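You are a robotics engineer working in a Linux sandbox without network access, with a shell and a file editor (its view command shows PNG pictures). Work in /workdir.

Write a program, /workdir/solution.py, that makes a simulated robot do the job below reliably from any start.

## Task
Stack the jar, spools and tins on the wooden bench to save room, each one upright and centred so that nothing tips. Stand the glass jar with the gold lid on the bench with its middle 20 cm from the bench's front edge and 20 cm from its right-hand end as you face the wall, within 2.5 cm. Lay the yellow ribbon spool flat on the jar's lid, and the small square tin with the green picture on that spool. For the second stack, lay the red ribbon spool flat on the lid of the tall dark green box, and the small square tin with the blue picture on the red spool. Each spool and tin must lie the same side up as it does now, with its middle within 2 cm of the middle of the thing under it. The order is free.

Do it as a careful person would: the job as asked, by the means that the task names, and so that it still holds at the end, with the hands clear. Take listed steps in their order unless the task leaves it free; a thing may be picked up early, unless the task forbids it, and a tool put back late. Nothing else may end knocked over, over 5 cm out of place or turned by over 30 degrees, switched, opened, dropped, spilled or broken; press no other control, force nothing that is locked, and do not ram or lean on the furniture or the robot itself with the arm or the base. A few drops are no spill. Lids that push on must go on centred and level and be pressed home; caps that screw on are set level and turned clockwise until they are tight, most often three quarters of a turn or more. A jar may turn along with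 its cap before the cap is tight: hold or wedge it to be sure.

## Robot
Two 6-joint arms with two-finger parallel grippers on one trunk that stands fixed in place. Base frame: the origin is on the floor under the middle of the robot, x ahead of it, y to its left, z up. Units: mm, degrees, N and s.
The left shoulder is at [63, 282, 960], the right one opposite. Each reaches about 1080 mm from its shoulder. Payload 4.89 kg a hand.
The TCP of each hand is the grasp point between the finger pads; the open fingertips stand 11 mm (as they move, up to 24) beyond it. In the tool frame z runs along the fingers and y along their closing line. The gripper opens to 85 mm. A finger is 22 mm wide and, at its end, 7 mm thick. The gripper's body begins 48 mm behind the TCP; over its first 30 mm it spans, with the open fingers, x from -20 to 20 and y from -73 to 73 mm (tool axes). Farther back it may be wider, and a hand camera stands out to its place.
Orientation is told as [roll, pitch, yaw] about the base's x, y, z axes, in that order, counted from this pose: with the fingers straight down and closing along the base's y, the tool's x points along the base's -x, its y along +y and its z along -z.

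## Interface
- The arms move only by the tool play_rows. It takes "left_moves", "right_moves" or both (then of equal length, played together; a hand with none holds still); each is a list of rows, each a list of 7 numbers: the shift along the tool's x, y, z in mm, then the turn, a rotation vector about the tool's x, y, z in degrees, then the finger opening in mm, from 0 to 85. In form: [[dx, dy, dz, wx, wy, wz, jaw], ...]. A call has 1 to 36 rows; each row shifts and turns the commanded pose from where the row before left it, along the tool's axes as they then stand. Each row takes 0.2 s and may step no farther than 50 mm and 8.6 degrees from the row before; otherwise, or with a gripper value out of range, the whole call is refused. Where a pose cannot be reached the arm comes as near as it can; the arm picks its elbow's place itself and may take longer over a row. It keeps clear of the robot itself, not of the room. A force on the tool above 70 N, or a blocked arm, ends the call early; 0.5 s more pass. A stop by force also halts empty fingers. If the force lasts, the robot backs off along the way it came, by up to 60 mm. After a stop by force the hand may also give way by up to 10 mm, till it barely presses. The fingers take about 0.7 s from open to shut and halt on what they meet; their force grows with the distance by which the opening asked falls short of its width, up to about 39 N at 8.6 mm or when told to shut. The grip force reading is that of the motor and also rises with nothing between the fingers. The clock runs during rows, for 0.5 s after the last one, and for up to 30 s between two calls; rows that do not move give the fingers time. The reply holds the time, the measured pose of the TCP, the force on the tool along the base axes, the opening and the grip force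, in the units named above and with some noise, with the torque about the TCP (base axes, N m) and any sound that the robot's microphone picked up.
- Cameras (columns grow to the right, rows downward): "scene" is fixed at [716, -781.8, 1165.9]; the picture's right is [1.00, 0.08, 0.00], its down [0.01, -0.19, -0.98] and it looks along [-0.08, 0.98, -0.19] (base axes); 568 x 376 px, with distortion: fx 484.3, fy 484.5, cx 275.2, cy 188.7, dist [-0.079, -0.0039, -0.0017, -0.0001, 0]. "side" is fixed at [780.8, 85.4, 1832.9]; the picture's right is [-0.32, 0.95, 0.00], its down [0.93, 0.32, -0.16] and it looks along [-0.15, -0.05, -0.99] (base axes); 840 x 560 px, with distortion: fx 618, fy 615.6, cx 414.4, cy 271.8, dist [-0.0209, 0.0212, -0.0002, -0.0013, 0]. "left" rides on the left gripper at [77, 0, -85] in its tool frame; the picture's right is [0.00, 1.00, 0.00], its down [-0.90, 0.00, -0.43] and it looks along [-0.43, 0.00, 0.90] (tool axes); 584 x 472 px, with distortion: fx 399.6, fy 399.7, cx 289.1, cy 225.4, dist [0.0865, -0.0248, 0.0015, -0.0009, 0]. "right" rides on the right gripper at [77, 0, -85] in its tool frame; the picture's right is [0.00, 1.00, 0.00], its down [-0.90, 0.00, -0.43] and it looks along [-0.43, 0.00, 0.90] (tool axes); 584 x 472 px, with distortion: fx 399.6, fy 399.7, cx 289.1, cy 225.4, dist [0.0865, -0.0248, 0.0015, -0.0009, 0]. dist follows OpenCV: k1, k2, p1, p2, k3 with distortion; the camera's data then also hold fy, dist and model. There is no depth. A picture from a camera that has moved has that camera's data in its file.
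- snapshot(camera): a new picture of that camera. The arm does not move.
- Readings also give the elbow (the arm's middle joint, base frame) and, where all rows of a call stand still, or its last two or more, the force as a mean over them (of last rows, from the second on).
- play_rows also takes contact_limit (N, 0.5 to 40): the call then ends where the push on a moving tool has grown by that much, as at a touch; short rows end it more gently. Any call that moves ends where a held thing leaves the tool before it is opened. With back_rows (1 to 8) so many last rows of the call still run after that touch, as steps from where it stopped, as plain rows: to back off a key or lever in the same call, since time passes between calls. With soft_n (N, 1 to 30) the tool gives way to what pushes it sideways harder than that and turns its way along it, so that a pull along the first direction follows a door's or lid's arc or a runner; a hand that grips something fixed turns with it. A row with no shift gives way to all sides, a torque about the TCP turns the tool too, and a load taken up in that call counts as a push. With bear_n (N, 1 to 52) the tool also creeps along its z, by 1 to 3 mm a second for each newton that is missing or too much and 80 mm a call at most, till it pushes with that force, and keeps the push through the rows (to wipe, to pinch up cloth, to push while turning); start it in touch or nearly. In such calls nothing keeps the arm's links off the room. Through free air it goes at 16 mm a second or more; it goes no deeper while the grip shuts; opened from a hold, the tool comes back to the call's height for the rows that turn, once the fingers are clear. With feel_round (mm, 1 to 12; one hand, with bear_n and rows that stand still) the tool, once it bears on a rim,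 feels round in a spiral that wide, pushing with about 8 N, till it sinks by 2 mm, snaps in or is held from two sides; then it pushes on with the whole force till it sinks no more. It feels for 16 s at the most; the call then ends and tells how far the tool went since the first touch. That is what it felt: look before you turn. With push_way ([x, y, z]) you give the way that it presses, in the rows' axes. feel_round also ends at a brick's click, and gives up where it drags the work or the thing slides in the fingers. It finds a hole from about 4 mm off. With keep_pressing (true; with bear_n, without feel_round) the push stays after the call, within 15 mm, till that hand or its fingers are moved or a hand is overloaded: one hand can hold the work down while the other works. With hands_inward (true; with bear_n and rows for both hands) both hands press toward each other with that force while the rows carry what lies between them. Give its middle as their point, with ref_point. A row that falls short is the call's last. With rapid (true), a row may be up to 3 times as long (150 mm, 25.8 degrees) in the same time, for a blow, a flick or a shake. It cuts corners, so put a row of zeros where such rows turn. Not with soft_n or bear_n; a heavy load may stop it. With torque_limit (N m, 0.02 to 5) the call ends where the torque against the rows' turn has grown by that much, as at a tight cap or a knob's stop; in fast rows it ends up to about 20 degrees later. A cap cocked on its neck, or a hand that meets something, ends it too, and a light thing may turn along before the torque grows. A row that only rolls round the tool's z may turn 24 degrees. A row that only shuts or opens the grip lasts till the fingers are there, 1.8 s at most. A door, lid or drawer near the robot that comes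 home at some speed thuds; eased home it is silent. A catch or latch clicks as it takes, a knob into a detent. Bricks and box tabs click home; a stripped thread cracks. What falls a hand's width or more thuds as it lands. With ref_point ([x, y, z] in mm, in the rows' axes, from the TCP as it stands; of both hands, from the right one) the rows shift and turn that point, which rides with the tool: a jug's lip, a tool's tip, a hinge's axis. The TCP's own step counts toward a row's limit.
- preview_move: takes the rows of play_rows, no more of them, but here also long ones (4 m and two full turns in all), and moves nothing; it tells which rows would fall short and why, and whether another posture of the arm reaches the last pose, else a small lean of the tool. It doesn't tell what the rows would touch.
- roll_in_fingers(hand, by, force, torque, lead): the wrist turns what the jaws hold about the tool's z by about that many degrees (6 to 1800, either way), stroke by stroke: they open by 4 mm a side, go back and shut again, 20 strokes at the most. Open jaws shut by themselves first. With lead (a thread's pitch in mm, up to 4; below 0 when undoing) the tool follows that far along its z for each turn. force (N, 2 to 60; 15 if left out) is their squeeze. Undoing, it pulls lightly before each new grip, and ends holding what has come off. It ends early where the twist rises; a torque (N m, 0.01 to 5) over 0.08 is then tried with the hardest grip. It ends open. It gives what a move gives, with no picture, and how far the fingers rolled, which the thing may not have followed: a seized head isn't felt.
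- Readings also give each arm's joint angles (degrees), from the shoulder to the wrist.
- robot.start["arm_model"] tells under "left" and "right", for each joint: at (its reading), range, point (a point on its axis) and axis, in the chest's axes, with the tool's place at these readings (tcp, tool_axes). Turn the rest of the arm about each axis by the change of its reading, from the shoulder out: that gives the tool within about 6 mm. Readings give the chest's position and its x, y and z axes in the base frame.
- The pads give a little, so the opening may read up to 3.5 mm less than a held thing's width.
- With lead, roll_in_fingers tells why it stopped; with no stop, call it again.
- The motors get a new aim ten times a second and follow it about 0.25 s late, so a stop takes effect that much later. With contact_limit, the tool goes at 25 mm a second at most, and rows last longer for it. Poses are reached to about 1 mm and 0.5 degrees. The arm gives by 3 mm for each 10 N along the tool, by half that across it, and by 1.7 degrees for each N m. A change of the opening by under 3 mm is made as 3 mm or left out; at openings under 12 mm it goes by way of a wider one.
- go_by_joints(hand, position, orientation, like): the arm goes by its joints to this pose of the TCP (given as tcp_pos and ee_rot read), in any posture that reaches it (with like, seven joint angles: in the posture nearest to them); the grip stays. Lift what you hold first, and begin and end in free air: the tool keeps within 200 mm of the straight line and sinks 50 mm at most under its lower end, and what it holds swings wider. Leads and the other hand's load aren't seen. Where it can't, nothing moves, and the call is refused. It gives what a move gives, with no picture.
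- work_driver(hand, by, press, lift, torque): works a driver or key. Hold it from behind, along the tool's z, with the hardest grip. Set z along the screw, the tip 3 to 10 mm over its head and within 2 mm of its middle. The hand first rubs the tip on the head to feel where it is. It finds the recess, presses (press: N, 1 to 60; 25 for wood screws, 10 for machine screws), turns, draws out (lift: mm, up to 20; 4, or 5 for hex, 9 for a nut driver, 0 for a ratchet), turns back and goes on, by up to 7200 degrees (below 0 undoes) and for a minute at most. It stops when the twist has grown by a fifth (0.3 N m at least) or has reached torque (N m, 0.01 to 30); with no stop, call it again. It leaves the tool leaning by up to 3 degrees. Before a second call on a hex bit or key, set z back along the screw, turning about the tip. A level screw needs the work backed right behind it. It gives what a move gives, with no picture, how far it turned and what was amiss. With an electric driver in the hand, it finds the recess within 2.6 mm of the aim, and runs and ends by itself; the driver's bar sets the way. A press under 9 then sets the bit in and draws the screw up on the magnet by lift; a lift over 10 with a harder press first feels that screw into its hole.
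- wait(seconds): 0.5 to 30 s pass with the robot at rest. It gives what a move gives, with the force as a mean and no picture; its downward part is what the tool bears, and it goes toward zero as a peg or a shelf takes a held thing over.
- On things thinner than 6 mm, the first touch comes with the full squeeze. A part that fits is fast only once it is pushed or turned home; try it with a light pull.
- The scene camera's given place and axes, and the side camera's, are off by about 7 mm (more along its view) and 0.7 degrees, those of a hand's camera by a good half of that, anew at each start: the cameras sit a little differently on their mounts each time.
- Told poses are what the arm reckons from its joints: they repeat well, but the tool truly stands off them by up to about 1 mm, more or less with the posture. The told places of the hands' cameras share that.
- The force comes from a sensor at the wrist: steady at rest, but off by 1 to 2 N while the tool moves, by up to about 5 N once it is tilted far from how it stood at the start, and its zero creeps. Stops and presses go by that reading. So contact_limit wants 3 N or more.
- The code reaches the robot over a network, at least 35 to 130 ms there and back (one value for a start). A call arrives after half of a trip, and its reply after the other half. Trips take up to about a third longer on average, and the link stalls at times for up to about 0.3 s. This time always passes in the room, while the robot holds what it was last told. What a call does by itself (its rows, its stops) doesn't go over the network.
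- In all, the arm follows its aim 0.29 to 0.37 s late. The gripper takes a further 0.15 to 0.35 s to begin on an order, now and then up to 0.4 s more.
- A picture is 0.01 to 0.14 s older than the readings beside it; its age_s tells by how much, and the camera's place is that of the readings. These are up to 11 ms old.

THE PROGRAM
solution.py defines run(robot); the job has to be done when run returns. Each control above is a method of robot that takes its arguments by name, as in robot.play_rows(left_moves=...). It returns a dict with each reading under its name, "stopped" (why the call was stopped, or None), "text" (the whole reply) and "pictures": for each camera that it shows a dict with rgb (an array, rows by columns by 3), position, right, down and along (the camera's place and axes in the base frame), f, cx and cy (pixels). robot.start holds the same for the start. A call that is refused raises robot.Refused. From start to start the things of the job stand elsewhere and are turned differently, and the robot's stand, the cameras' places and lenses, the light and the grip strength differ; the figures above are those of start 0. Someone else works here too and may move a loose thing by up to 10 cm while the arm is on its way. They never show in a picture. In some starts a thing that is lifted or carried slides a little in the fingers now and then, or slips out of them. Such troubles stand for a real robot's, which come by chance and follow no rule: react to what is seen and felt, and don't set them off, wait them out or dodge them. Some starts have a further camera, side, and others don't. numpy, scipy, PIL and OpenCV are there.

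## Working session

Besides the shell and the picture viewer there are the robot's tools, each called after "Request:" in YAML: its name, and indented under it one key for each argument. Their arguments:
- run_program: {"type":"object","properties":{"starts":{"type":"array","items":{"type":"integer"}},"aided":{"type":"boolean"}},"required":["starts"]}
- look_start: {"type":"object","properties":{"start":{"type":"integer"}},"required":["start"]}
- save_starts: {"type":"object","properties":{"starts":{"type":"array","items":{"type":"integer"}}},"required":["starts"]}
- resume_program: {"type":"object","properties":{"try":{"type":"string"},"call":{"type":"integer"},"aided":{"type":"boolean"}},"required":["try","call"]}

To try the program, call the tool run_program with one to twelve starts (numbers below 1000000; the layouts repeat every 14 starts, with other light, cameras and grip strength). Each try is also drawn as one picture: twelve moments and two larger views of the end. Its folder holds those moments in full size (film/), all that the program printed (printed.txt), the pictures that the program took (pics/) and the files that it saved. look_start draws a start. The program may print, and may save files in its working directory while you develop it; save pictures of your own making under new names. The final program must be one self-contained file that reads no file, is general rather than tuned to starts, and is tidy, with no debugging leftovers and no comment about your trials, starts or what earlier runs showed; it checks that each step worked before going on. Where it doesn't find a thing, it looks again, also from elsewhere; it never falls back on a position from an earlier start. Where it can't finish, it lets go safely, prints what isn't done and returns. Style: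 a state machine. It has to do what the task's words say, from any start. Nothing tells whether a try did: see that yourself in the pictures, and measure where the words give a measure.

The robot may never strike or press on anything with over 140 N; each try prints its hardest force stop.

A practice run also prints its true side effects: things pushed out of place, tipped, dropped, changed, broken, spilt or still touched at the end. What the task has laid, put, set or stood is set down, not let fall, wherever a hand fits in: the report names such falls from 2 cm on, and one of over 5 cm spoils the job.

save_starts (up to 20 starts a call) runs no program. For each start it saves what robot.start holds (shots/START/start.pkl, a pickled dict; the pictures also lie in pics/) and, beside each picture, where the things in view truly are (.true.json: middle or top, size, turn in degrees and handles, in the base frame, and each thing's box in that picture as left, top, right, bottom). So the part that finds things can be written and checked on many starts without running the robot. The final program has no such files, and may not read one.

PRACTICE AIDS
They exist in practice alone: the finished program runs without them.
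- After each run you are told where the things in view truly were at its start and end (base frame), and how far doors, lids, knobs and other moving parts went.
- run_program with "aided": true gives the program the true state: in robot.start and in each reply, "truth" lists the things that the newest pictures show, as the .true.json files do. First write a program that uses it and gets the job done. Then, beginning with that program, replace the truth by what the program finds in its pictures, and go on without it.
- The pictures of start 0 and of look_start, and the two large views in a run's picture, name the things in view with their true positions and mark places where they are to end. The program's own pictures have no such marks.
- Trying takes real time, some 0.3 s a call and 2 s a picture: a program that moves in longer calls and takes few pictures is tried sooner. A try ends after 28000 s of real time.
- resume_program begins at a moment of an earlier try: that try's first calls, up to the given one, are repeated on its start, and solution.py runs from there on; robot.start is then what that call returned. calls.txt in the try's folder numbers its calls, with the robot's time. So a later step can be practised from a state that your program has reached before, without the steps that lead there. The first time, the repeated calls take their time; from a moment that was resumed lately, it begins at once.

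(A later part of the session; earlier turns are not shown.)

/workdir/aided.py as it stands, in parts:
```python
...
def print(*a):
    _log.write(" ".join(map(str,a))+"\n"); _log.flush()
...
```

Request:
run_program:
  starts: [158,159,160,161,162,163,164,165,166,167,168,169]

```text
start 158: the program ran to its end; ended at 191 s after 92 calls; force stops 0; side effects: none; picture: runs/023_start158/film.png
truly, at the start (base frame, mm): tack jar middle [774.0, 3.0, 894.0], turned 92.0 degrees; wrapping bench top [1015.0, 270.0, 850.0], turned 180.0 degrees; ribbon spool middle [736.0, -226.0, 864.0], turned 112.0 degrees; pill box middle [843.0, -97.0, 855.0], turned -15.0 degrees; ribbon spool middle [772.0, 123.0, 864.0], turned 2.0 degrees; candle box lid middle [870.0, 70.0, 949.0], turned 180.0 degrees; pill box middle [873.0, 149.0, 855.0], turned 134.0 degrees; lid middle [774.0, 3.0, 934.0], turned 92.0 degrees; ribbon spool middle [720.0, 300.0, 864.0], turned 180.0 degrees; green pill box lid middle [843.0, -97.0, 865.0], turned to -0.0 degrees (shut 0.0, open 115.0); spare tack middle [761.0, -11.0, 861.0], turned 157.0 degrees; spare tack middle [756.0, 2.0, 861.0], turned 126.0 degrees; spare tack middle [767.0, 0.0, 861.0], turned -48.0 degrees; spare tack middle [777.0, -4.0, 861.0], turned -17.0 degrees; spare tack middle [771.0, 9.0, 861.0], turned -79.0 degrees; spare tack middle [781.0, 6.0, 861.0], turned -110.0 degrees
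truly, at the end (base frame, mm): tack jar middle [813.0, -331.0, 894.0], turned 68.0 degrees; wrapping bench top [1015.0, 270.0, 850.0], turned 180.0 degrees; ribbon spool middle [814.0, -331.0, 955.0], turned 104.0 degrees; pill box middle [814.0, -331.0, 975.0], turned -3.0 degrees; ribbon spool middle [870.0, 70.0, 973.0], turned 0.0 degrees; candle box lid middle [870.0, 70.0, 949.0], turned 180.0 degrees; pill box middle [869.0, 70.0, 992.0], turned 166.0 degrees; green pill box lid middle [814.0, -331.0, 984.0], turned to -0.0 degrees (shut 0.0, open 115.0); ribbon spool middle [720.0, 300.0, 864.0], turned 180.0 degrees; lid middle [813.0, -331.0, 934.0], turned 68.0 degrees
truly, parts that move: green pill box lid turns from 0 (shut) to 115 (open) degrees: -0 at the start, -0 to -0 on the way, -0 at the end; blue pill box lid turns from 0 (shut) to 115 (open) degrees: -0 at the start, -0 to -0 on the way, -0 at the end; pink mirror compact lid turns from 0 (shut) to 115 (open) degrees: -0 at the start, -0 to -0 on the way, -0 at the end; tool drawer slides from 0 (shut) to 360 (open) mm: 0 at the start, 0 to 0 on the way, 0 at the end; black nail slides from 0 (shut) to 21 (open) mm: 0 at the start, 0 to 0 on the way, 0 at the end; hanger plate slides from 0 (shut) to 8 (open) mm: -0 at the start, -0 to -0 on the way, -0 at the end; steel frame pin slides from 0 (shut) to 8 (open) mm: 0 at the start, 0 to 0 on the way, 0 at the end; brass nail slides from 0 (shut) to 15 (open) mm: 0 at the start, 0 to 0 on the way, 0 at the end

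start 159: the program ran to its end; ended at 212 s after 94 calls; force stops 0; side effects: none; picture: runs/023_start159/film.png
truly, at the start (base frame, mm): tack jar middle [774.0, 50.0, 894.0], turned 33.0 degrees; wrapping bench top [1015.0, 320.0, 850.0], turned 180.0 degrees; ribbon spool middle [674.0, -59.0, 864.0], turned -132.0 degrees; pill box middle [825.0, -174.0, 855.0], turned -163.0 degrees; ribbon spool middle [672.0, 170.0, 864.0], turned 36.0 degrees; candle box lid middle [870.0, 120.0, 949.0], turned 180.0 degrees; pill box middle [851.0, 316.0, 855.0], turned 174.0 degrees; lid middle [774.0, 50.0, 934.0], turned 33.0 degrees; green pill box lid middle [825.0, -174.0, 865.0], turned to -0.0 degrees (shut 0.0, open 115.0); ribbon spool middle [720.0, 350.0, 864.0], turned 180.0 degrees
truly, at the end (base frame, mm): tack jar middle [822.0, -276.0, 894.0], turned 10.0 degrees; wrapping bench top [1015.0, 320.0, 850.0], turned 180.0 degrees; ribbon spool middle [823.0, -277.0, 955.0], turned -152.0 degrees; pill box middle [825.0, -277.0, 975.0], turned -89.0 degrees; ribbon spool middle [870.0, 120.0, 973.0], turned 35.0 degrees; candle box lid middle [870.0, 120.0, 949.0], turned 180.0 degrees; pill box middle [869.0, 120.0, 992.0], turned 169.0 degrees; ribbon spool middle [720.0, 350.0, 864.0], turned 180.0 degrees; green pill box lid middle [825.0, -277.0, 984.0], turned to -0.0 degrees (shut 0.0, open 115.0)
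truly, parts that move: green pill box lid turns from 0 (shut) to 115 (open) degrees: -0 at the start, -0 to -0 on the way, -0 at the end; blue pill box lid turns from 0 (shut) to 115 (open) degrees: -0 at the start, -0 to -0 on the way, 0 at the end; pink mirror compact lid turns from 0 (shut) to 115 (open) degrees: -0 at the start, -0 to -0 on the way, -0 at the end; tool drawer slides from 0 (shut) to 360 (open) mm: 0 at the start, 0 to 0 on the way, 0 at the end; black nail slides from 0 (shut) to 21 (open) mm: 0 at the start, 0 to 0 on the way, 0 at the end; hanger plate slides from 0 (shut) to 8 (open) mm: -0 at the start, -0 to -0 on the way, -0 at the end; dowel peg slides from 0 (shut) to 16 (open) mm: 0 at the start, 0 to 0 on the way, 0 at the end; brass nail slides from 0 (shut) to 15 (open) mm: 0 at the start, 0 to 0 on the way, 0 at the end

start 160: the program ran to its end; ended at 225 s after 108 calls; force stops 0; side effects: none; picture: runs/023_start160/film.png
truly, at the start (base frame, mm): tack jar middle [800.0, 100.0, 894.0], turned -180.0 degrees; wrapping bench top [1065.0, 370.0, 850.0], turned -180.0 degrees; ribbon spool middle [708.0, 59.0, 864.0], turned -70.0 degrees; pill box middle [893.0, -101.0, 855.0], turned -90.0 degrees; ribbon spool middle [712.0, 194.0, 864.0], turned 79.0 degrees; candle box lid middle [920.0, 170.0, 949.0], turned -180.0 degrees; pill box middle [839.0, 311.0, 855.0], turned -18.0 degrees; lid middle [800.0, 100.0, 934.0], turned 180.0 degrees; ribbon spool middle [770.0, 400.0, 864.0], turned -180.0 degrees; blue pill box lid middle [839.0, 311.0, 863.0], turned to -0.0 degrees (shut 0.0, open 115.0)
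truly, at the end (base frame, mm): tack jar middle [864.0, -228.0, 894.0], turned 158.0 degrees; wrapping bench top [1065.0, 370.0, 850.0], turned -180.0 degrees; ribbon spool middle [864.0, -228.0, 955.0], turned -94.0 degrees; pill box middle [866.0, -226.0, 975.0], turned -86.0 degrees; ribbon spool middle [920.0, 170.0, 973.0], turned 79.0 degrees; candle box lid middle [920.0, 170.0, 949.0], turned 180.0 degrees; pill box middle [919.0, 171.0, 992.0], turned -8.0 degrees; ribbon spool middle [770.0, 400.0, 864.0], turned -180.0 degrees
truly, parts that move: blue pill box lid turns from 0 (shut) to 115 (open) degrees: -0 at the start, -0 to 0.1 on the way, -0 at the end; green pill box lid turns from 0 (shut) to 115 (open) degrees: -0 at the start, -0 to -0 on the way, -0 at the end; tool drawer slides from 0 (shut) to 360 (open) mm: 0 at the start, 0 to 0 on the way, 0 at the end; pink mirror compact lid turns from 0 (shut) to 115 (open) degrees: -0 at the start, -0 to -0 on the way, -0 at the end; turntable switch turns from -10 (shut) to 10 (open) degrees: -10 at the start, -10 to -10 on the way, -10 at the end; hanger plate slides from 0 (shut) to 8 (open) mm: -0 at the start, -0 to -0 on the way, -0 at the end; black nail slides from 0 (shut) to 21 (open) mm: 0 at the start, 0 to 0 on the way, 0 at the end; brass nail slides from 0 (shut) to 15 (open) mm: 0 at the start, 0 to 0 on the way, 0 at the end

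start 161: the program ran to its end; ended at 189 s after 93 calls; force stops 0; side effects: none; picture: runs/023_start161/film.png
truly, at the start (base frame, mm): tack jar middle [750.0, 50.0, 894.0], turned 180.0 degrees; wrapping bench top [1015.0, 320.0, 850.0], turned 180.0 degrees; ribbon spool middle [684.0, -131.0, 864.0], turned 43.0 degrees; pill box middle [850.0, -122.0, 855.0], turned -153.0 degrees; ribbon spool middle [702.0, 173.0, 864.0], turned -172.0 degrees; candle box lid middle [870.0, 120.0, 949.0], turned 180.0 degrees; pill box middle [806.0, 273.0, 855.0], turned -88.0 degrees; ribbon spool middle [720.0, 350.0, 864.0], turned 180.0 degrees; lid middle [750.0, 50.0, 934.0], turned 180.0 degrees; blue pill box lid middle [806.0, 272.0, 863.0], turned to -0.0 degrees (shut 0.0, open 115.0); spare tack middle [743.0, 47.0, 861.0], turned 9.0 degrees; spare tack middle [763.0, 63.0, 861.0], turned -53.0 degrees; spare tack middle [737.0, 37.0, 861.0], turned -177.0 degrees; spare tack middle [757.0, 53.0, 861.0], turned 71.0 degrees; spare tack middle [753.0, 43.0, 861.0], turned 40.0 degrees; spare tack middle [769.0, 50.0, 861.0], turned -84.0 degrees
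truly, at the end (base frame, mm): tack jar middle [818.0, -280.0, 894.0], turned 156.0 degrees; wrapping bench top [1015.0, 320.0, 850.0], turned 180.0 degrees; ribbon spool middle [818.0, -280.0, 955.0], turned 30.0 degrees; pill box middle [820.0, -280.0, 975.0], turned -180.0 degrees; ribbon spool middle [870.0, 120.0, 973.0], turned -174.0 degrees; candle box lid middle [870.0, 120.0, 949.0], turned 180.0 degrees; pill box middle [870.0, 120.0, 992.0], turned -12.0 degrees; ribbon spool middle [720.0, 350.0, 864.0], turned 180.0 degrees; green pill box lid middle [819.0, -280.0, 984.0], turned to -0.0 degrees (shut 0.0, open 115.0); lid middle [818.0, -280.0, 934.0], turned 156.0 degrees
truly, parts that move: blue pill box lid turns from 0 (shut) to 115 (open) degrees: -0 at the start, -0 to 0.1 on the way, -0 at the end; green pill box lid turns from 0 (shut) to 115 (open) degrees: -0 at the start, -0 to 0.1 on the way, -0 at the end; pink mirror compact lid turns from 0 (shut) to 115 (open) degrees: -0 at the start, -0 to -0 on the way, -0 at the end; tool drawer slides from 0 (shut) to 360 (open) mm: 0 at the start, 0 to 0 on the way, 0 at the end; turntable switch turns from -10 (shut) to 10 (open) degrees: -10 at the start, -10 to -10 on the way, -10 at the end; black nail slides from 0 (shut) to 21 (open) mm: 0 at the start, 0 to 0 on the way, 0 at the end; hanger plate slides from 0 (shut) to 8 (open) mm: -0 at the start, -0 to -0 on the way, -0 at the end; steel frame pin slides from 0 (shut) to 8 (open) mm: 0 at the start, 0 to 0 on the way, 0 at the end

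start 162: the program ran to its end; ended at 200 s after 92 calls; force stops 0; side effects: none; picture: runs/023_start162/film.png
truly, at the start (base frame, mm): tack jar middle [734.0, 68.0, 894.0], turned -84.0 degrees; ribbon spool middle [656.0, -120.0, 864.0], turned -166.0 degrees; pill box middle [841.0, -162.0, 855.0], turned -25.0 degrees; ribbon spool middle [844.0, 3.0, 864.0], turned -145.0 degrees; candle box lid middle [870.0, 120.0, 949.0], turned 180.0 degrees; pill box middle [772.0, 178.0, 855.0], turned 72.0 degrees; lid middle [734.0, 68.0, 934.0], turned -84.0 degrees; ribbon spool middle [720.0, 350.0, 864.0], turned 180.0 degrees; blue pill box lid middle [772.0, 178.0, 863.0], turned to -0.0 degrees (shut 0.0, open 115.0); candle box middle [870.0, 120.0, 902.0], turned 180.0 degrees
truly, at the end (base frame, mm): tack jar middle [816.0, -276.0, 894.0], turned -105.0 degrees; wrapping bench top [1015.0, 320.0, 850.0], turned 180.0 degrees; ribbon spool middle [817.0, -276.0, 955.0], turned 180.0 degrees; pill box middle [819.0, -275.0, 975.0], turned 1.0 degrees; ribbon spool middle [869.0, 120.0, 973.0], turned 178.0 degrees; candle box lid middle [870.0, 120.0, 949.0], turned 180.0 degrees; pill box middle [869.0, 120.0, 992.0], turned 169.0 degrees; ribbon spool middle [720.0, 350.0, 864.0], turned 180.0 degrees; green pill box lid middle [819.0, -275.0, 984.0], turned to 0.0 degrees (shut 0.0, open 115.0); lid middle [816.0, -276.0, 934.0], turned -105.0 degrees
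truly, parts that move: blue pill box lid turns from 0 (shut) to 115 (open) degrees: -0 at the start, -0 to -0 on the way, 0 at the end; green pill box lid turns from 0 (shut) to 115 (open) degrees: -0 at the start, -0 to -0 on the way, 0 at the end; pink mirror compact lid turns from 0 (shut) to 115 (open) degrees: -0 at the start, -0 to -0 on the way, -0 at the end; tool drawer slides from 0 (shut) to 360 (open) mm: 0 at the start, 0 to 0 on the way, 0 at the end; turntable switch turns from -10 (shut) to 10 (open) degrees: -10 at the start, -10 to -10 on the way, -10 at the end; steel frame pin slides from 0 (shut) to 8 (open) mm: 0 at the start, 0 to 0 on the way, 0 at the end; hanger plate slides from 0 (shut) to 8 (open) mm: -0 at the start, -0 to -0 on the way, -0 at the end; brass frame pin slides from 0 (shut) to 8 (open) mm: 0 at the start, 0 to 0 on the way, 0 at the end

start 163: the program ran to its end; ended at 234 s after 118 calls; force stops 0; side effects: none; picture: runs/023_start163/film.png
truly, at the start (base frame, mm): tack jar middle [750.0, 0.0, 894.0], turned -180.0 degrees; wrapping bench top [1015.0, 270.0, 850.0], turned -180.0 degrees; ribbon spool middle [661.0, -97.0, 864.0], turned 21.0 degrees; pill box middle [851.0, -49.0, 855.0], turned 12.0 degrees; ribbon spool middle [683.0, 93.0, 864.0], turned -18.0 degrees; candle box lid middle [870.0, 70.0, 949.0], turned -180.0 degrees; pill box middle [841.0, 318.0, 855.0], turned 154.0 degrees; ribbon spool middle [720.0, 300.0, 864.0], turned -180.0 degrees; lid middle [750.0, 0.0, 934.0], turned 180.0 degrees; blue pill box lid middle [841.0, 318.0, 863.0], turned to -0.0 degrees (shut 0.0, open 115.0); spare tack middle [737.0, -13.0, 861.0], turned -177.0 degrees; spare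 tack middle [753.0, -7.0, 861.0], turned 40.0 degrees; candle box middle [870.0, 70.0, 902.0], turned -180.0 degrees; spare tack middle [769.0, 0.0, 861.0], turned -84.0 degrees; spare tack middle [750.0, -18.0, 861.0], turned -146.0 degrees; spare tack middle [763.0, -13.0, 861.0], turned -115.0 degrees
truly, at the end (base frame, mm): tack jar middle [815.0, -330.0, 894.0], turned 161.0 degrees; wrapping bench top [1015.0, 270.0, 850.0], turned -180.0 degrees; ribbon spool middle [815.0, -330.0, 955.0], turned 1.0 degrees; pill box middle [815.0, -330.0, 975.0], turned -4.0 degrees; ribbon spool middle [870.0, 70.0, 973.0], turned -16.0 degrees; candle box lid middle [870.0, 70.0, 949.0], turned -180.0 degrees; pill box middle [869.0, 69.0, 992.0], turned 165.0 degrees; green pill box lid middle [815.0, -330.0, 984.0], turned to -0.0 degrees (shut 0.0, open 115.0); ribbon spool middle [720.0, 300.0, 864.0], turned -180.0 degrees; lid middle [815.0, -330.0, 934.0], turned 161.0 degrees
truly, parts that move: blue pill box lid turns from 0 (shut) to 115 (open) degrees: -0 at the start, -0 to -0 on the way, -0 at the end; green pill box lid turns from 0 (shut) to 115 (open) degrees: -0 at the start, -0 to -0 on the way, -0 at the end; pink mirror compact lid turns from 0 (shut) to 115 (open) degrees: -0 at the start, -0 to -0 on the way, -0 at the end; tool drawer slides from 0 (shut) to 360 (open) mm: 0 at the start, 0 to 0 on the way, 0 at the end; turntable switch turns from -10 (shut) to 10 (open) degrees: -10 at the start, -10 to -10 on the way, -10 at the end; hanger plate slides from 0 (shut) to 8 (open) mm: -0 at the start, -0 to -0 on the way, -0 at the end; steel frame pin slides from 0 (shut) to 8 (open) mm: 0 at the start, 0 to 0 on the way, 0 at the end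; brass frame pin slides from 0 (shut) to 8 (open) mm: 0 at the start, 0 to 0 on the way, 0 at the end

start 164: the program ran to its end; ended at 199 s after 98 calls; force stops 0; side effects: none; picture: runs/023_start164/film.png
truly, at the start (base frame, mm): tack jar middle [800.0, 50.0, 894.0], turned 180.0 degrees; wrapping bench top [1065.0, 320.0, 850.0], turned 180.0 degrees; ribbon spool middle [791.0, -113.0, 864.0], turned 99.0 degrees; pill box middle [883.0, 24.0, 855.0], turned -159.0 degrees; ribbon spool middle [705.0, 180.0, 864.0], turned -64.0 degrees; candle box lid middle [920.0, 120.0, 949.0], turned 180.0 degrees; pill box middle [909.0, 325.0, 855.0], turned 174.0 degrees; ribbon spool middle [770.0, 350.0, 864.0], turned 180.0 degrees; blue pill box lid middle [909.0, 325.0, 863.0], turned to -0.0 degrees (shut 0.0, open 115.0); lid middle [800.0, 50.0, 934.0], turned 180.0 degrees; candle box middle [920.0, 120.0, 902.0], turned 180.0 degrees
truly, at the end (base frame, mm): tack jar middle [864.0, -280.0, 894.0], turned 157.0 degrees; wrapping bench top [1065.0, 320.0, 850.0], turned 180.0 degrees; ribbon spool middle [865.0, -280.0, 955.0], turned 87.0 degrees; pill box middle [865.0, -280.0, 975.0], turned -180.0 degrees; ribbon spool middle [920.0, 120.0, 973.0], turned -66.0 degrees; candle box lid middle [920.0, 120.0, 949.0], turned 180.0 degrees; pill box middle [920.0, 120.0, 992.0], turned 169.0 degrees; ribbon spool middle [770.0, 350.0, 864.0], turned 180.0 degrees
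truly, parts that move: blue pill box lid turns from 0 (shut) to 115 (open) degrees: -0 at the start, -0 to 0.1 on the way, -0 at the end; green pill box lid turns from 0 (shut) to 115 (open) degrees: -0 at the start, -0 to 0.1 on the way, -0 at the end; tool drawer slides from 0 (shut) to 360 (open) mm: 0 at the start, 0 to 0 on the way, 0 at the end; pink mirror compact lid turns from 0 (shut) to 115 (open) degrees: -0 at the start, -0 to -0 on the way, -0 at the end; turntable switch turns from -10 (shut) to 10 (open) degrees: -10 at the start, -10 to -10 on the way, -10 at the end; hanger plate slides from 0 (shut) to 8 (open) mm: -0 at the start, -0 to -0 on the way, -0 at the end; steel frame pin slides from 0 (shut) to 8 (open) mm: 0 at the start, 0 to 0 on the way, 0 at the end; brass frame pin slides from 0 (shut) to 8 (open) mm: 0 at the start, 0 to 0 on the way, 0 at the end

start 165: the program ran to its end; ended at 200 s after 99 calls; force stops 0; side effects: none; picture: runs/023_start165/film.png
truly, at the start (base frame, mm): tack jar middle [824.0, -20.0, 894.0], turned 164.0 degrees; ribbon spool middle [723.0, -205.0, 864.0], turned 170.0 degrees; pill box middle [874.0, -213.0, 855.0], turned 166.0 degrees; ribbon spool middle [662.0, 183.0, 864.0], turned -126.0 degrees; candle box lid middle [870.0, 70.0, 949.0], turned -180.0 degrees; pill box middle [840.0, 139.0, 855.0], turned 94.0 degrees; ribbon spool middle [720.0, 300.0, 864.0], turned -180.0 degrees; blue pill box lid middle [840.0, 139.0, 863.0], turned to -0.0 degrees (shut 0.0, open 115.0); lid middle [824.0, -20.0, 934.0], turned 164.0 degrees; candle box middle [870.0, 70.0, 902.0], turned -180.0 degrees
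truly, at the end (base frame, mm): tack jar middle [816.0, -329.0, 894.0], turned 128.0 degrees; wrapping bench top [1015.0, 270.0, 850.0], turned -180.0 degrees; ribbon spool middle [817.0, -329.0, 955.0], turned 159.0 degrees; pill box middle [818.0, -330.0, 975.0], turned 176.0 degrees; ribbon spool middle [870.0, 70.0, 973.0], turned -132.0 degrees; candle box lid middle [870.0, 70.0, 949.0], turned 180.0 degrees; pill box middle [870.0, 70.0, 992.0], turned 123.0 degrees; green pill box lid middle [818.0, -330.0, 984.0], turned to -0.0 degrees (shut 0.0, open 115.0); ribbon spool middle [720.0, 300.0, 864.0], turned -180.0 degrees; lid middle [816.0, -329.0, 934.0], turned 128.0 degrees
truly, parts that move: blue pill box lid turns from 0 (shut) to 115 (open) degrees: -0 at the start, -0 to 0.1 on the way, -0 at the end; green pill box lid turns from 0 (shut) to 115 (open) degrees: -0 at the start, -0 to 0.1 on the way, -0 at the end; pink mirror compact lid turns from 0 (shut) to 115 (open) degrees: -0 at the start, -0 to -0 on the way, -0 at the end; dowel peg slides from 0 (shut) to 16 (open) mm: 0 at the start, 0 to 0 on the way, 0 at the end; tool drawer slides from 0 (shut) to 360 (open) mm: 0 at the start, 0 to 0 on the way, 0 at the end; turntable switch turns from -10 (shut) to 10 (open) degrees: -10 at the start, -10 to -10 on the way, -10 at the end; hanger plate slides from 0 (shut) to 8 (open) mm: -0 at the start, -0 to -0 on the way, -0 at the end; black nail slides from 0 (shut) to 21 (open) mm: 0 at the start, 0 to 0 on the way, 0 at the end

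start 166: the program ran to its end; ended at 197 s after 93 calls; force stops 0; side effects: none; picture: runs/023_start166/film.png
truly, at the start (base frame, mm): tack jar middle [750.0, 100.0, 894.0], turned 180.0 degrees; ribbon spool middle [683.0, -118.0, 864.0], turned 8.0 degrees; pill box middle [806.0, -143.0, 855.0], turned -82.0 degrees; ribbon spool middle [726.0, 214.0, 864.0], turned 74.0 degrees; candle box lid middle [870.0, 170.0, 949.0], turned 180.0 degrees; pill box middle [827.0, 369.0, 855.0], turned 97.0 degrees; green pill box lid middle [806.0, -144.0, 865.0], turned to -0.0 degrees (shut 0.0, open 115.0); lid middle [750.0, 100.0, 934.0], turned 180.0 degrees; spare tack middle [737.0, 87.0, 861.0], turned -177.0 degrees; spare tack middle [750.0, 81.0, 861.0], turned -146.0 degrees; spare tack middle [743.0, 97.0, 861.0], turned 9.0 degrees; ribbon spool middle [720.0, 400.0, 864.0], turned 180.0 degrees; spare tack middle [753.0, 93.0, 861.0], turned 40.0 degrees; spare tack middle [747.0, 106.0, 861.0], turned -22.0 degrees; spare tack middle [757.0, 103.0, 861.0], turned 71.0 degrees; spare tack middle [769.0, 100.0, 861.0], turned -84.0 degrees
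truly, at the end (base frame, mm): tack jar middle [814.0, -229.0, 894.0], turned 156.0 degrees; wrapping bench top [1015.0, 370.0, 850.0], turned 180.0 degrees; ribbon spool middle [815.0, -230.0, 955.0], turned -1.0 degrees; pill box middle [818.0, -231.0, 975.0], turned 4.0 degrees; ribbon spool middle [870.0, 170.0, 973.0], turned 71.0 degrees; candle box lid middle [870.0, 169.0, 949.0], turned 180.0 degrees; pill box middle [868.0, 170.0, 992.0], turned 172.0 degrees; ribbon spool middle [720.0, 400.0, 864.0], turned 180.0 degrees
truly, parts that move: green pill box lid turns from 0 (shut) to 115 (open) degrees: -0 at the start, -0 to -0 on the way, 0 at the end; blue pill box lid turns from 0 (shut) to 115 (open) degrees: -0 at the start, -0 to -0 on the way, -0 at the end; pink mirror compact lid turns from 0 (shut) to 115 (open) degrees: -0 at the start, -0 to -0 on the way, -0 at the end; tool drawer slides from 0 (shut) to 360 (open) mm: 0 at the start, 0 to 0 on the way, 0 at the end; turntable switch turns from -10 (shut) to 10 (open) degrees: -10 at the start, -10 to -10 on the way, -10 at the end; hanger plate slides from 0 (shut) to 8 (open) mm: -0 at the start, -0 to -0 on the way, -0 at the end; black nail slides from 0 (shut) to 21 (open) mm: 0 at the start, 0 to 0 on the way, 0 at the end; brass nail slides from 0 (shut) to 15 (open) mm: 0 at the start, 0 to 0 on the way, 0 at the end

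start 167: the program ran to its end; ended at 226 s after 103 calls; force stops 0; side effects: none; picture: runs/023_start167/film.png
truly, at the start (base frame, mm): tack jar middle [766.0, 14.0, 894.0], turned 1.0 degrees; wrapping bench top [1015.0, 270.0, 850.0], turned 180.0 degrees; ribbon spool middle [647.0, -56.0, 864.0], turned 5.0 degrees; pill box middle [856.0, -174.0, 855.0], turned -169.0 degrees; ribbon spool middle [730.0, 109.0, 864.0], turned 110.0 degrees; candle box lid middle [870.0, 70.0, 949.0], turned 180.0 degrees; pill box middle [814.0, 362.0, 855.0], turned -152.0 degrees; ribbon spool middle [720.0, 300.0, 864.0], turned 180.0 degrees; lid middle [766.0, 14.0, 934.0], turned 1.0 degrees; blue pill box lid middle [814.0, 362.0, 863.0], turned to -0.0 degrees (shut 0.0, open 115.0); spare tack middle [753.0, 27.0, 861.0], turned 66.0 degrees; spare tack middle [766.0, 32.0, 861.0], turned 35.0 degrees; spare tack middle [763.0, 20.0, 861.0], turned -139.0 degrees
truly, at the end (base frame, mm): tack jar middle [812.0, -330.0, 894.0], turned -24.0 degrees; wrapping bench top [1015.0, 270.0, 850.0], turned 180.0 degrees; ribbon spool middle [812.0, -331.0, 955.0], turned -18.0 degrees; pill box middle [813.0, -331.0, 975.0], turned 176.0 degrees; ribbon spool middle [870.0, 70.0, 973.0], turned 109.0 degrees; candle box lid middle [870.0, 70.0, 949.0], turned 180.0 degrees; pill box middle [870.0, 70.0, 992.0], turned 165.0 degrees; green pill box lid middle [813.0, -331.0, 984.0], turned to -0.0 degrees (shut 0.0, open 115.0); ribbon spool middle [720.0, 300.0, 864.0], turned 180.0 degrees; lid middle [812.0, -330.0, 934.0], turned -24.0 degrees
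truly, parts that move: blue pill box lid turns from 0 (shut) to 115 (open) degrees: -0 at the start, -0 to -0 on the way, -0 at the end; green pill box lid turns from 0 (shut) to 115 (open) degrees: -0 at the start, -0 to 0.2 on the way, -0 at the end; pink mirror compact lid turns from 0 (shut) to 115 (open) degrees: -0 at the start, -0 to -0 on the way, -0 at the end; tool drawer slides from 0 (shut) to 360 (open) mm: 0 at the start, 0 to 0 on the way, 0 at the end; black nail slides from 0 (shut) to 21 (open) mm: 0 at the start, 0 to 0 on the way, 0 at the end; hanger plate slides from 0 (shut) to 8 (open) mm: -0 at the start, -0 to -0 on the way, -0 at the end; brass nail slides from 0 (shut) to 15 (open) mm: 0 at the start, 0 to 0 on the way, 0 at the end; dowel peg slides from 0 (shut) to 16 (open) mm: 0 at the start, 0 to 0 on the way, 0 at the end

start 168: the program ran to its end; ended at 200 s after 98 calls; force stops 0; side effects: none; picture: runs/023_start168/film.png
truly, at the start (base frame, mm): tack jar middle [743.0, 86.0, 894.0], turned 61.0 degrees; ribbon spool middle [852.0, 32.0, 864.0], turned -177.0 degrees; pill box middle [798.0, -55.0, 855.0], turned 1.0 degrees; ribbon spool middle [662.0, 183.0, 864.0], turned -6.0 degrees; candle box lid middle [870.0, 170.0, 949.0], turned -180.0 degrees; pill box middle [766.0, 210.0, 855.0], turned 171.0 degrees; ribbon spool middle [720.0, 400.0, 864.0], turned -180.0 degrees; blue pill box lid middle [766.0, 210.0, 863.0], turned to -0.0 degrees (shut 0.0, open 115.0); lid middle [743.0, 86.0, 934.0], turned 61.0 degrees; spare tack middle [738.0, 104.0, 861.0], turned 64.0 degrees; spare tack middle [727.0, 95.0, 861.0], turned 95.0 degrees; spare tack middle [752.0, 102.0, 861.0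], turned 33.0 degrees; spare tack middle [744.0, 93.0, 861.0], turned -110.0 degrees; spare tack middle [725.0, 81.0, 861.0], turned 126.0 degrees; spare tack middle [736.0, 87.0, 861.0], turned -79.0 degrees; spare tack middle [750.0, 85.0, 861.0], turned -141.0 degrees
truly, at the end (base frame, mm): tack jar middle [817.0, -229.0, 894.0], turned 38.0 degrees; wrapping bench top [1015.0, 370.0, 850.0], turned -180.0 degrees; ribbon spool middle [817.0, -229.0, 955.0], turned 172.0 degrees; pill box middle [819.0, -228.0, 975.0], turned 4.0 degrees; ribbon spool middle [870.0, 170.0, 973.0], turned -5.0 degrees; candle box lid middle [870.0, 170.0, 949.0], turned 180.0 degrees; pill box middle [870.0, 170.0, 992.0], turned 172.0 degrees; ribbon spool middle [720.0, 400.0, 864.0], turned -180.0 degrees
truly, parts that move: blue pill box lid turns from 0 (shut) to 115 (open) degrees: -0 at the start, -0 to 0.1 on the way, -0 at the end; green pill box lid turns from 0 (shut) to 115 (open) degrees: -0 at the start, -0 to -0 on the way, -0 at the end; pink mirror compact lid turns from 0 (shut) to 115 (open) degrees: -0 at the start, -0 to -0 on the way, -0 at the end; tool drawer slides from 0 (shut) to 360 (open) mm: 0 at the start, 0 to 0 on the way, 0 at the end; hanger plate slides from 0 (shut) to 8 (open) mm: -0 at the start, -0 to -0 on the way, -0 at the end; black nail slides from 0 (shut) to 21 (open) mm: 0 at the start, 0 to 0 on the way, 0 at the end; brass nail slides from 0 (shut) to 15 (open) mm: 0 at the start, 0 to 0 on the way, 0 at the end; turntable switch turns from -10 (shut) to 10 (open) degrees: -10 at the start, -10 to -10 on the way, -10 at the end

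start 169: the program ran to its end; ended at 217 s after 100 calls; force stops 0; side effects: none; picture: runs/023_start169/film.png
truly, at the start (base frame, mm): tack jar middle [750.0, 100.0, 894.0], turned -180.0 degrees; wrapping bench top [1015.0, 370.0, 850.0], turned -180.0 degrees; ribbon spool middle [763.0, -93.0, 864.0], turned -90.0 degrees; pill box middle [843.0, 32.0, 855.0], turned 141.0 degrees; ribbon spool middle [876.0, 401.0, 864.0], turned 11.0 degrees; candle box lid middle [870.0, 170.0, 949.0], turned -180.0 degrees; pill box middle [773.0, 308.0, 855.0], turned -26.0 degrees; ribbon spool middle [720.0, 400.0, 864.0], turned -180.0 degrees; blue pill box lid middle [773.0, 308.0, 863.0], turned to -0.0 degrees (shut 0.0, open 115.0); lid middle [750.0, 100.0, 934.0], turned 180.0 degrees; candle box middle [870.0, 170.0, 902.0], turned -180.0 degrees; spare tack middle [747.0, 107.0, 861.0], turned -22.0 degrees; spare tack middle [737.0, 87.0, 861.0], turned -177.0 degrees; spare tack middle [763.0, 113.0, 861.0], turned -53.0 degrees; spare tack middle [750.0, 82.0, 861.0], turned -146.0 degrees; spare tack middle [743.0, 97.0, 861.0], turned 9.0 degrees
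truly, at the end (base frame, mm): tack jar middle [817.0, -228.0, 894.0], turned 156.0 degrees; wrapping bench top [1015.0, 370.0, 850.0], turned -180.0 degrees; ribbon spool middle [817.0, -228.0, 955.0], turned -100.0 degrees; pill box middle [818.0, -228.0, 975.0], turned -175.0 degrees; ribbon spool middle [870.0, 170.0, 973.0], turned -6.0 degrees; candle box lid middle [870.0, 170.0, 949.0], turned -180.0 degrees; pill box middle [869.0, 170.0, 992.0], turned -8.0 degrees; ribbon spool middle [720.0, 400.0, 864.0], turned -180.0 degrees
truly, parts that move: blue pill box lid turns from 0 (shut) to 115 (open) degrees: -0 at the start, -0 to 0.1 on the way, -0 at the end; green pill box lid turns from 0 (shut) to 115 (open) degrees: -0 at the start, -0 to 0.1 on the way, -0 at the end; pink mirror compact lid turns from 0 (shut) to 115 (open) degrees: -0 at the start, -0 to -0 on the way, -0 at the end; tool drawer slides from 0 (shut) to 360 (open) mm: 0 at the start, 0 to 0 on the way, 0 at the end; turntable switch turns from -10 (shut) to 10 (open) degrees: -10 at the start, -10 to -10 on the way, -10 at the end; dowel peg slides from 0 (shut) to 16 (open) mm: 0 at the start, 0 to 0 on the way, 0 at the end; steel nail slides from 0 (shut) to 18 (open) mm: 0 at the start, 0 to 0 on the way, 0 at the end; hanger plate slides from 0 (shut) to 8 (open) mm: -0 at the start, -0 to -0 on the way, -0 at the end
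```

```bash
cd /workdir; ls runs/023_start160 runs/023_start160/film | tr '\n' ' '; echo; wc -c runs/023_*/printed.txt | tail -13; sed -n 1,6p runs/023_start160/calls.txt | cut -c1-250; for d in runs/023_*; do echo $d $(grep -ci "left the tool" $d/calls.txt); done; python3 -c "
from PIL import Image; print(Image.open('runs/023_start160/film.png').size)"
```

```text
runs/023_start160: calls.txt film film.png pics printed.txt solution.py  runs/023_start160/film: 00_0s.png 01_29s.png 02_42s.png 03_69s.png 04_84s.png 05_99s.png 06_116s.png 07_130s.png 08_148s.png 09_180s.png 10_207s.png 11_225s.png 
0 runs/023_start158/printed.txt
0 runs/023_start159/printed.txt
0 runs/023_start160/printed.txt
0 runs/023_start161/printed.txt
0 runs/023_start162/printed.txt
0 runs/023_start163/printed.txt
0 runs/023_start164/printed.txt
0 runs/023_start165/printed.txt
0 runs/023_start166/printed.txt
0 runs/023_start167/printed.txt
0 runs/023_start168/printed.txt
0 runs/023_start169/printed.txt
0 total
1 2.3 s play_rows
2 2.4 s snapshot
3 2.4 s snapshot
4 7.3 s play_rows
5 7.3 s snapshot
6 7.4 s snapshot
runs/023_start158 0
runs/023_start159 0
runs/023_start160 0
runs/023_start161 0
runs/023_start162 0
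runs/023_start163 0
runs/023_start164 0
runs/023_start165 0
runs/023_start166 0
runs/023_start167 0
runs/023_start168 0
runs/023_start169 0
(1280, 1000)
```

View /workdir/runs/023_start163/film.png

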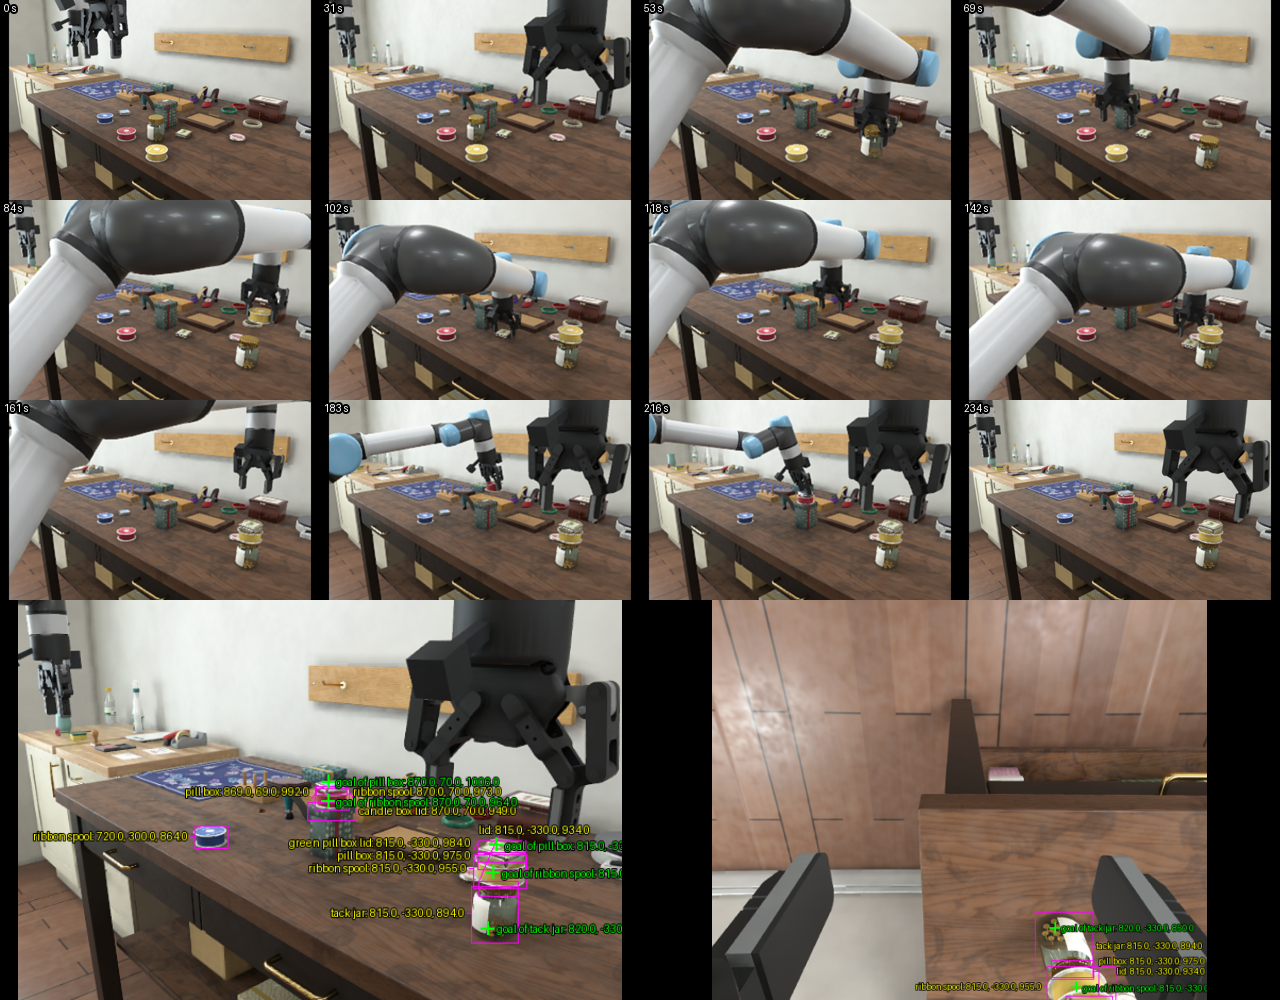

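```bash
cd /workdir && cat > t_final.py <<'E'
import sys,glob,json,re,numpy as np,cv2
runs=sorted(glob.glob(f'/workdir/runs/{sys.argv[1]}_*'))
tiles=[]
for d in runs:
    pics=sorted(p for p in glob.glob(d+'/pics/*.png') if not p.split('/')[-1].startswith('000_'))
    pair=[cv2.resize(cv2.imread(p),(260,210)) for p in pics[-2:]]
    t=np.hstack(pair); cv2.putText(t,d.split('start')[-1],(4,18),0,0.6,(0,255,0),2); tiles.append(t)
    calls=[l.split() for l in open(d+'/calls.txt')]
    pat=''.join('S' if c[3]=='snapshot' else 'r' for c in calls)
    print(d.split('start')[-1],len(pics),pat)
while len(tiles)%3: tiles.append(0*tiles[0])
cv2.imwrite('/workdir/view/a.png',np.vstack([np.hstack(tiles[i:i+3]) for i in range(0,len(tiles),3)]))
E
python3 t_final.py 023; ls runs/023_start160/pics | head -12 | tr '\n' ' '
```

```text
158 32 rSSrSSrSSrrSrSrrSrrrrrrrSrSrSrrSrrSrrrrSrSrSrrSrrSrrrrSrrSrSrrSrrSrrrrSrSrSrrSrrSrrrrSrSrrSr
159 32 rSSrSSrSSrrSrSrrSrrrrrrrSrSrSrrSrrSrrrrSrrSrSrrSrrSrrrrSrSrSrrSrrSrrrrSrrSrSrrSrrSrrrrSrrSrrSr
160 36 rSSrSSrSSrrSrSrrSrrrrrrrrSrSrSrrSrrSrrrrSrrSrSrrSrrSrrrrSrSrSrrSrrrrrSrSrSrrSrrSrrrrSrrSrSrrSrrSrrrrSrrSrrSr
161 32 rSSrSSrSSrrSrSrrSrrrrrrrSrSrSrrSrrSrrrrSrSrSrrSrrSrrrrrSrrSrSrrSrrSrrrrSrSrSrrSrrSrrrrSrSrrSr
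162 32 rSSrSSrSSrrSrSrrSrrrrrrrSrSrSrrSrrSrrrrSrSrSrrSrrSrrrrSrrSrSrrSrrSrrrrSrSrSrrSrrSrrrrSrSrrSr
163 40 rSSrSSrSSrrSrSrrSrrrrrrrSrSrSrrSrrSrrrrSrSrSrrSrrrrrSrSrSrrSrrrrrSrSrSrrSrrSrrrrSrrSrSrrSrrSrrrrSrSrSrrSrrSrrrrSrSrrSr
164 35 rSSrSSrSSrrSrSrrSrrrrrrrSrSrSrrSrrSrrrrSrSrSrSrSrSrrSrrSrrrrSrrSrSrrSrrSrrrrSrSrSrrSrrSrrrrSrSrrSr
165 35 rSSrSSrSSrrSrSrrSrrrrrrrrSrSrSrrSrrSrrrrSrSrSrrSrrSrrrrSrrSrSrrSrrSrrrrSrSrSrSrSrSrrSrrSrrrrSrSrrSr
166 32 rSSrSSrSSrrSrSrrSrrrrrrrSrSrSrrSrrSrrrrSrSrSrrSrrSrrrrSrrSrSrrSrrSrrrrrSrSrSrrSrrSrrrrSrSrrSr
167 36 rSSrSSrSSrrSrSrrSrrrrrrrSrSrSrrSrrSrrrrSrSrSrSrrSrSrrSrrSrrrrSrSrSrrSrrSrrrrSrrSrSrSrrSrrSrrrrrSrrSrrSr
168 35 rSSrSSrSSrrSrSrrSrrrrrrrSrSrSrrSrrSrrrrSrSrSrSrSrSrrSrrSrrrrSrrSrSrrSrrSrrrrSrSrSrrSrrSrrrrSrSrrSr
169 35 rSSrSSrSSrrSrSrrSrrrrrrrSrSrSrrSrrSrrrrSrrSrSrrSrrSrrrrSrSrSrrSrrSrrrrSrrSrSrSrSrSrrSrrSrrrrSrrSrrSr
000_left.json 000_left.png 000_right.json 000_right.png 000_scene.json 000_scene.png 000_side.json 000_side.png 002_left.json 002_left.png 003_right.json 003_right.png 
```

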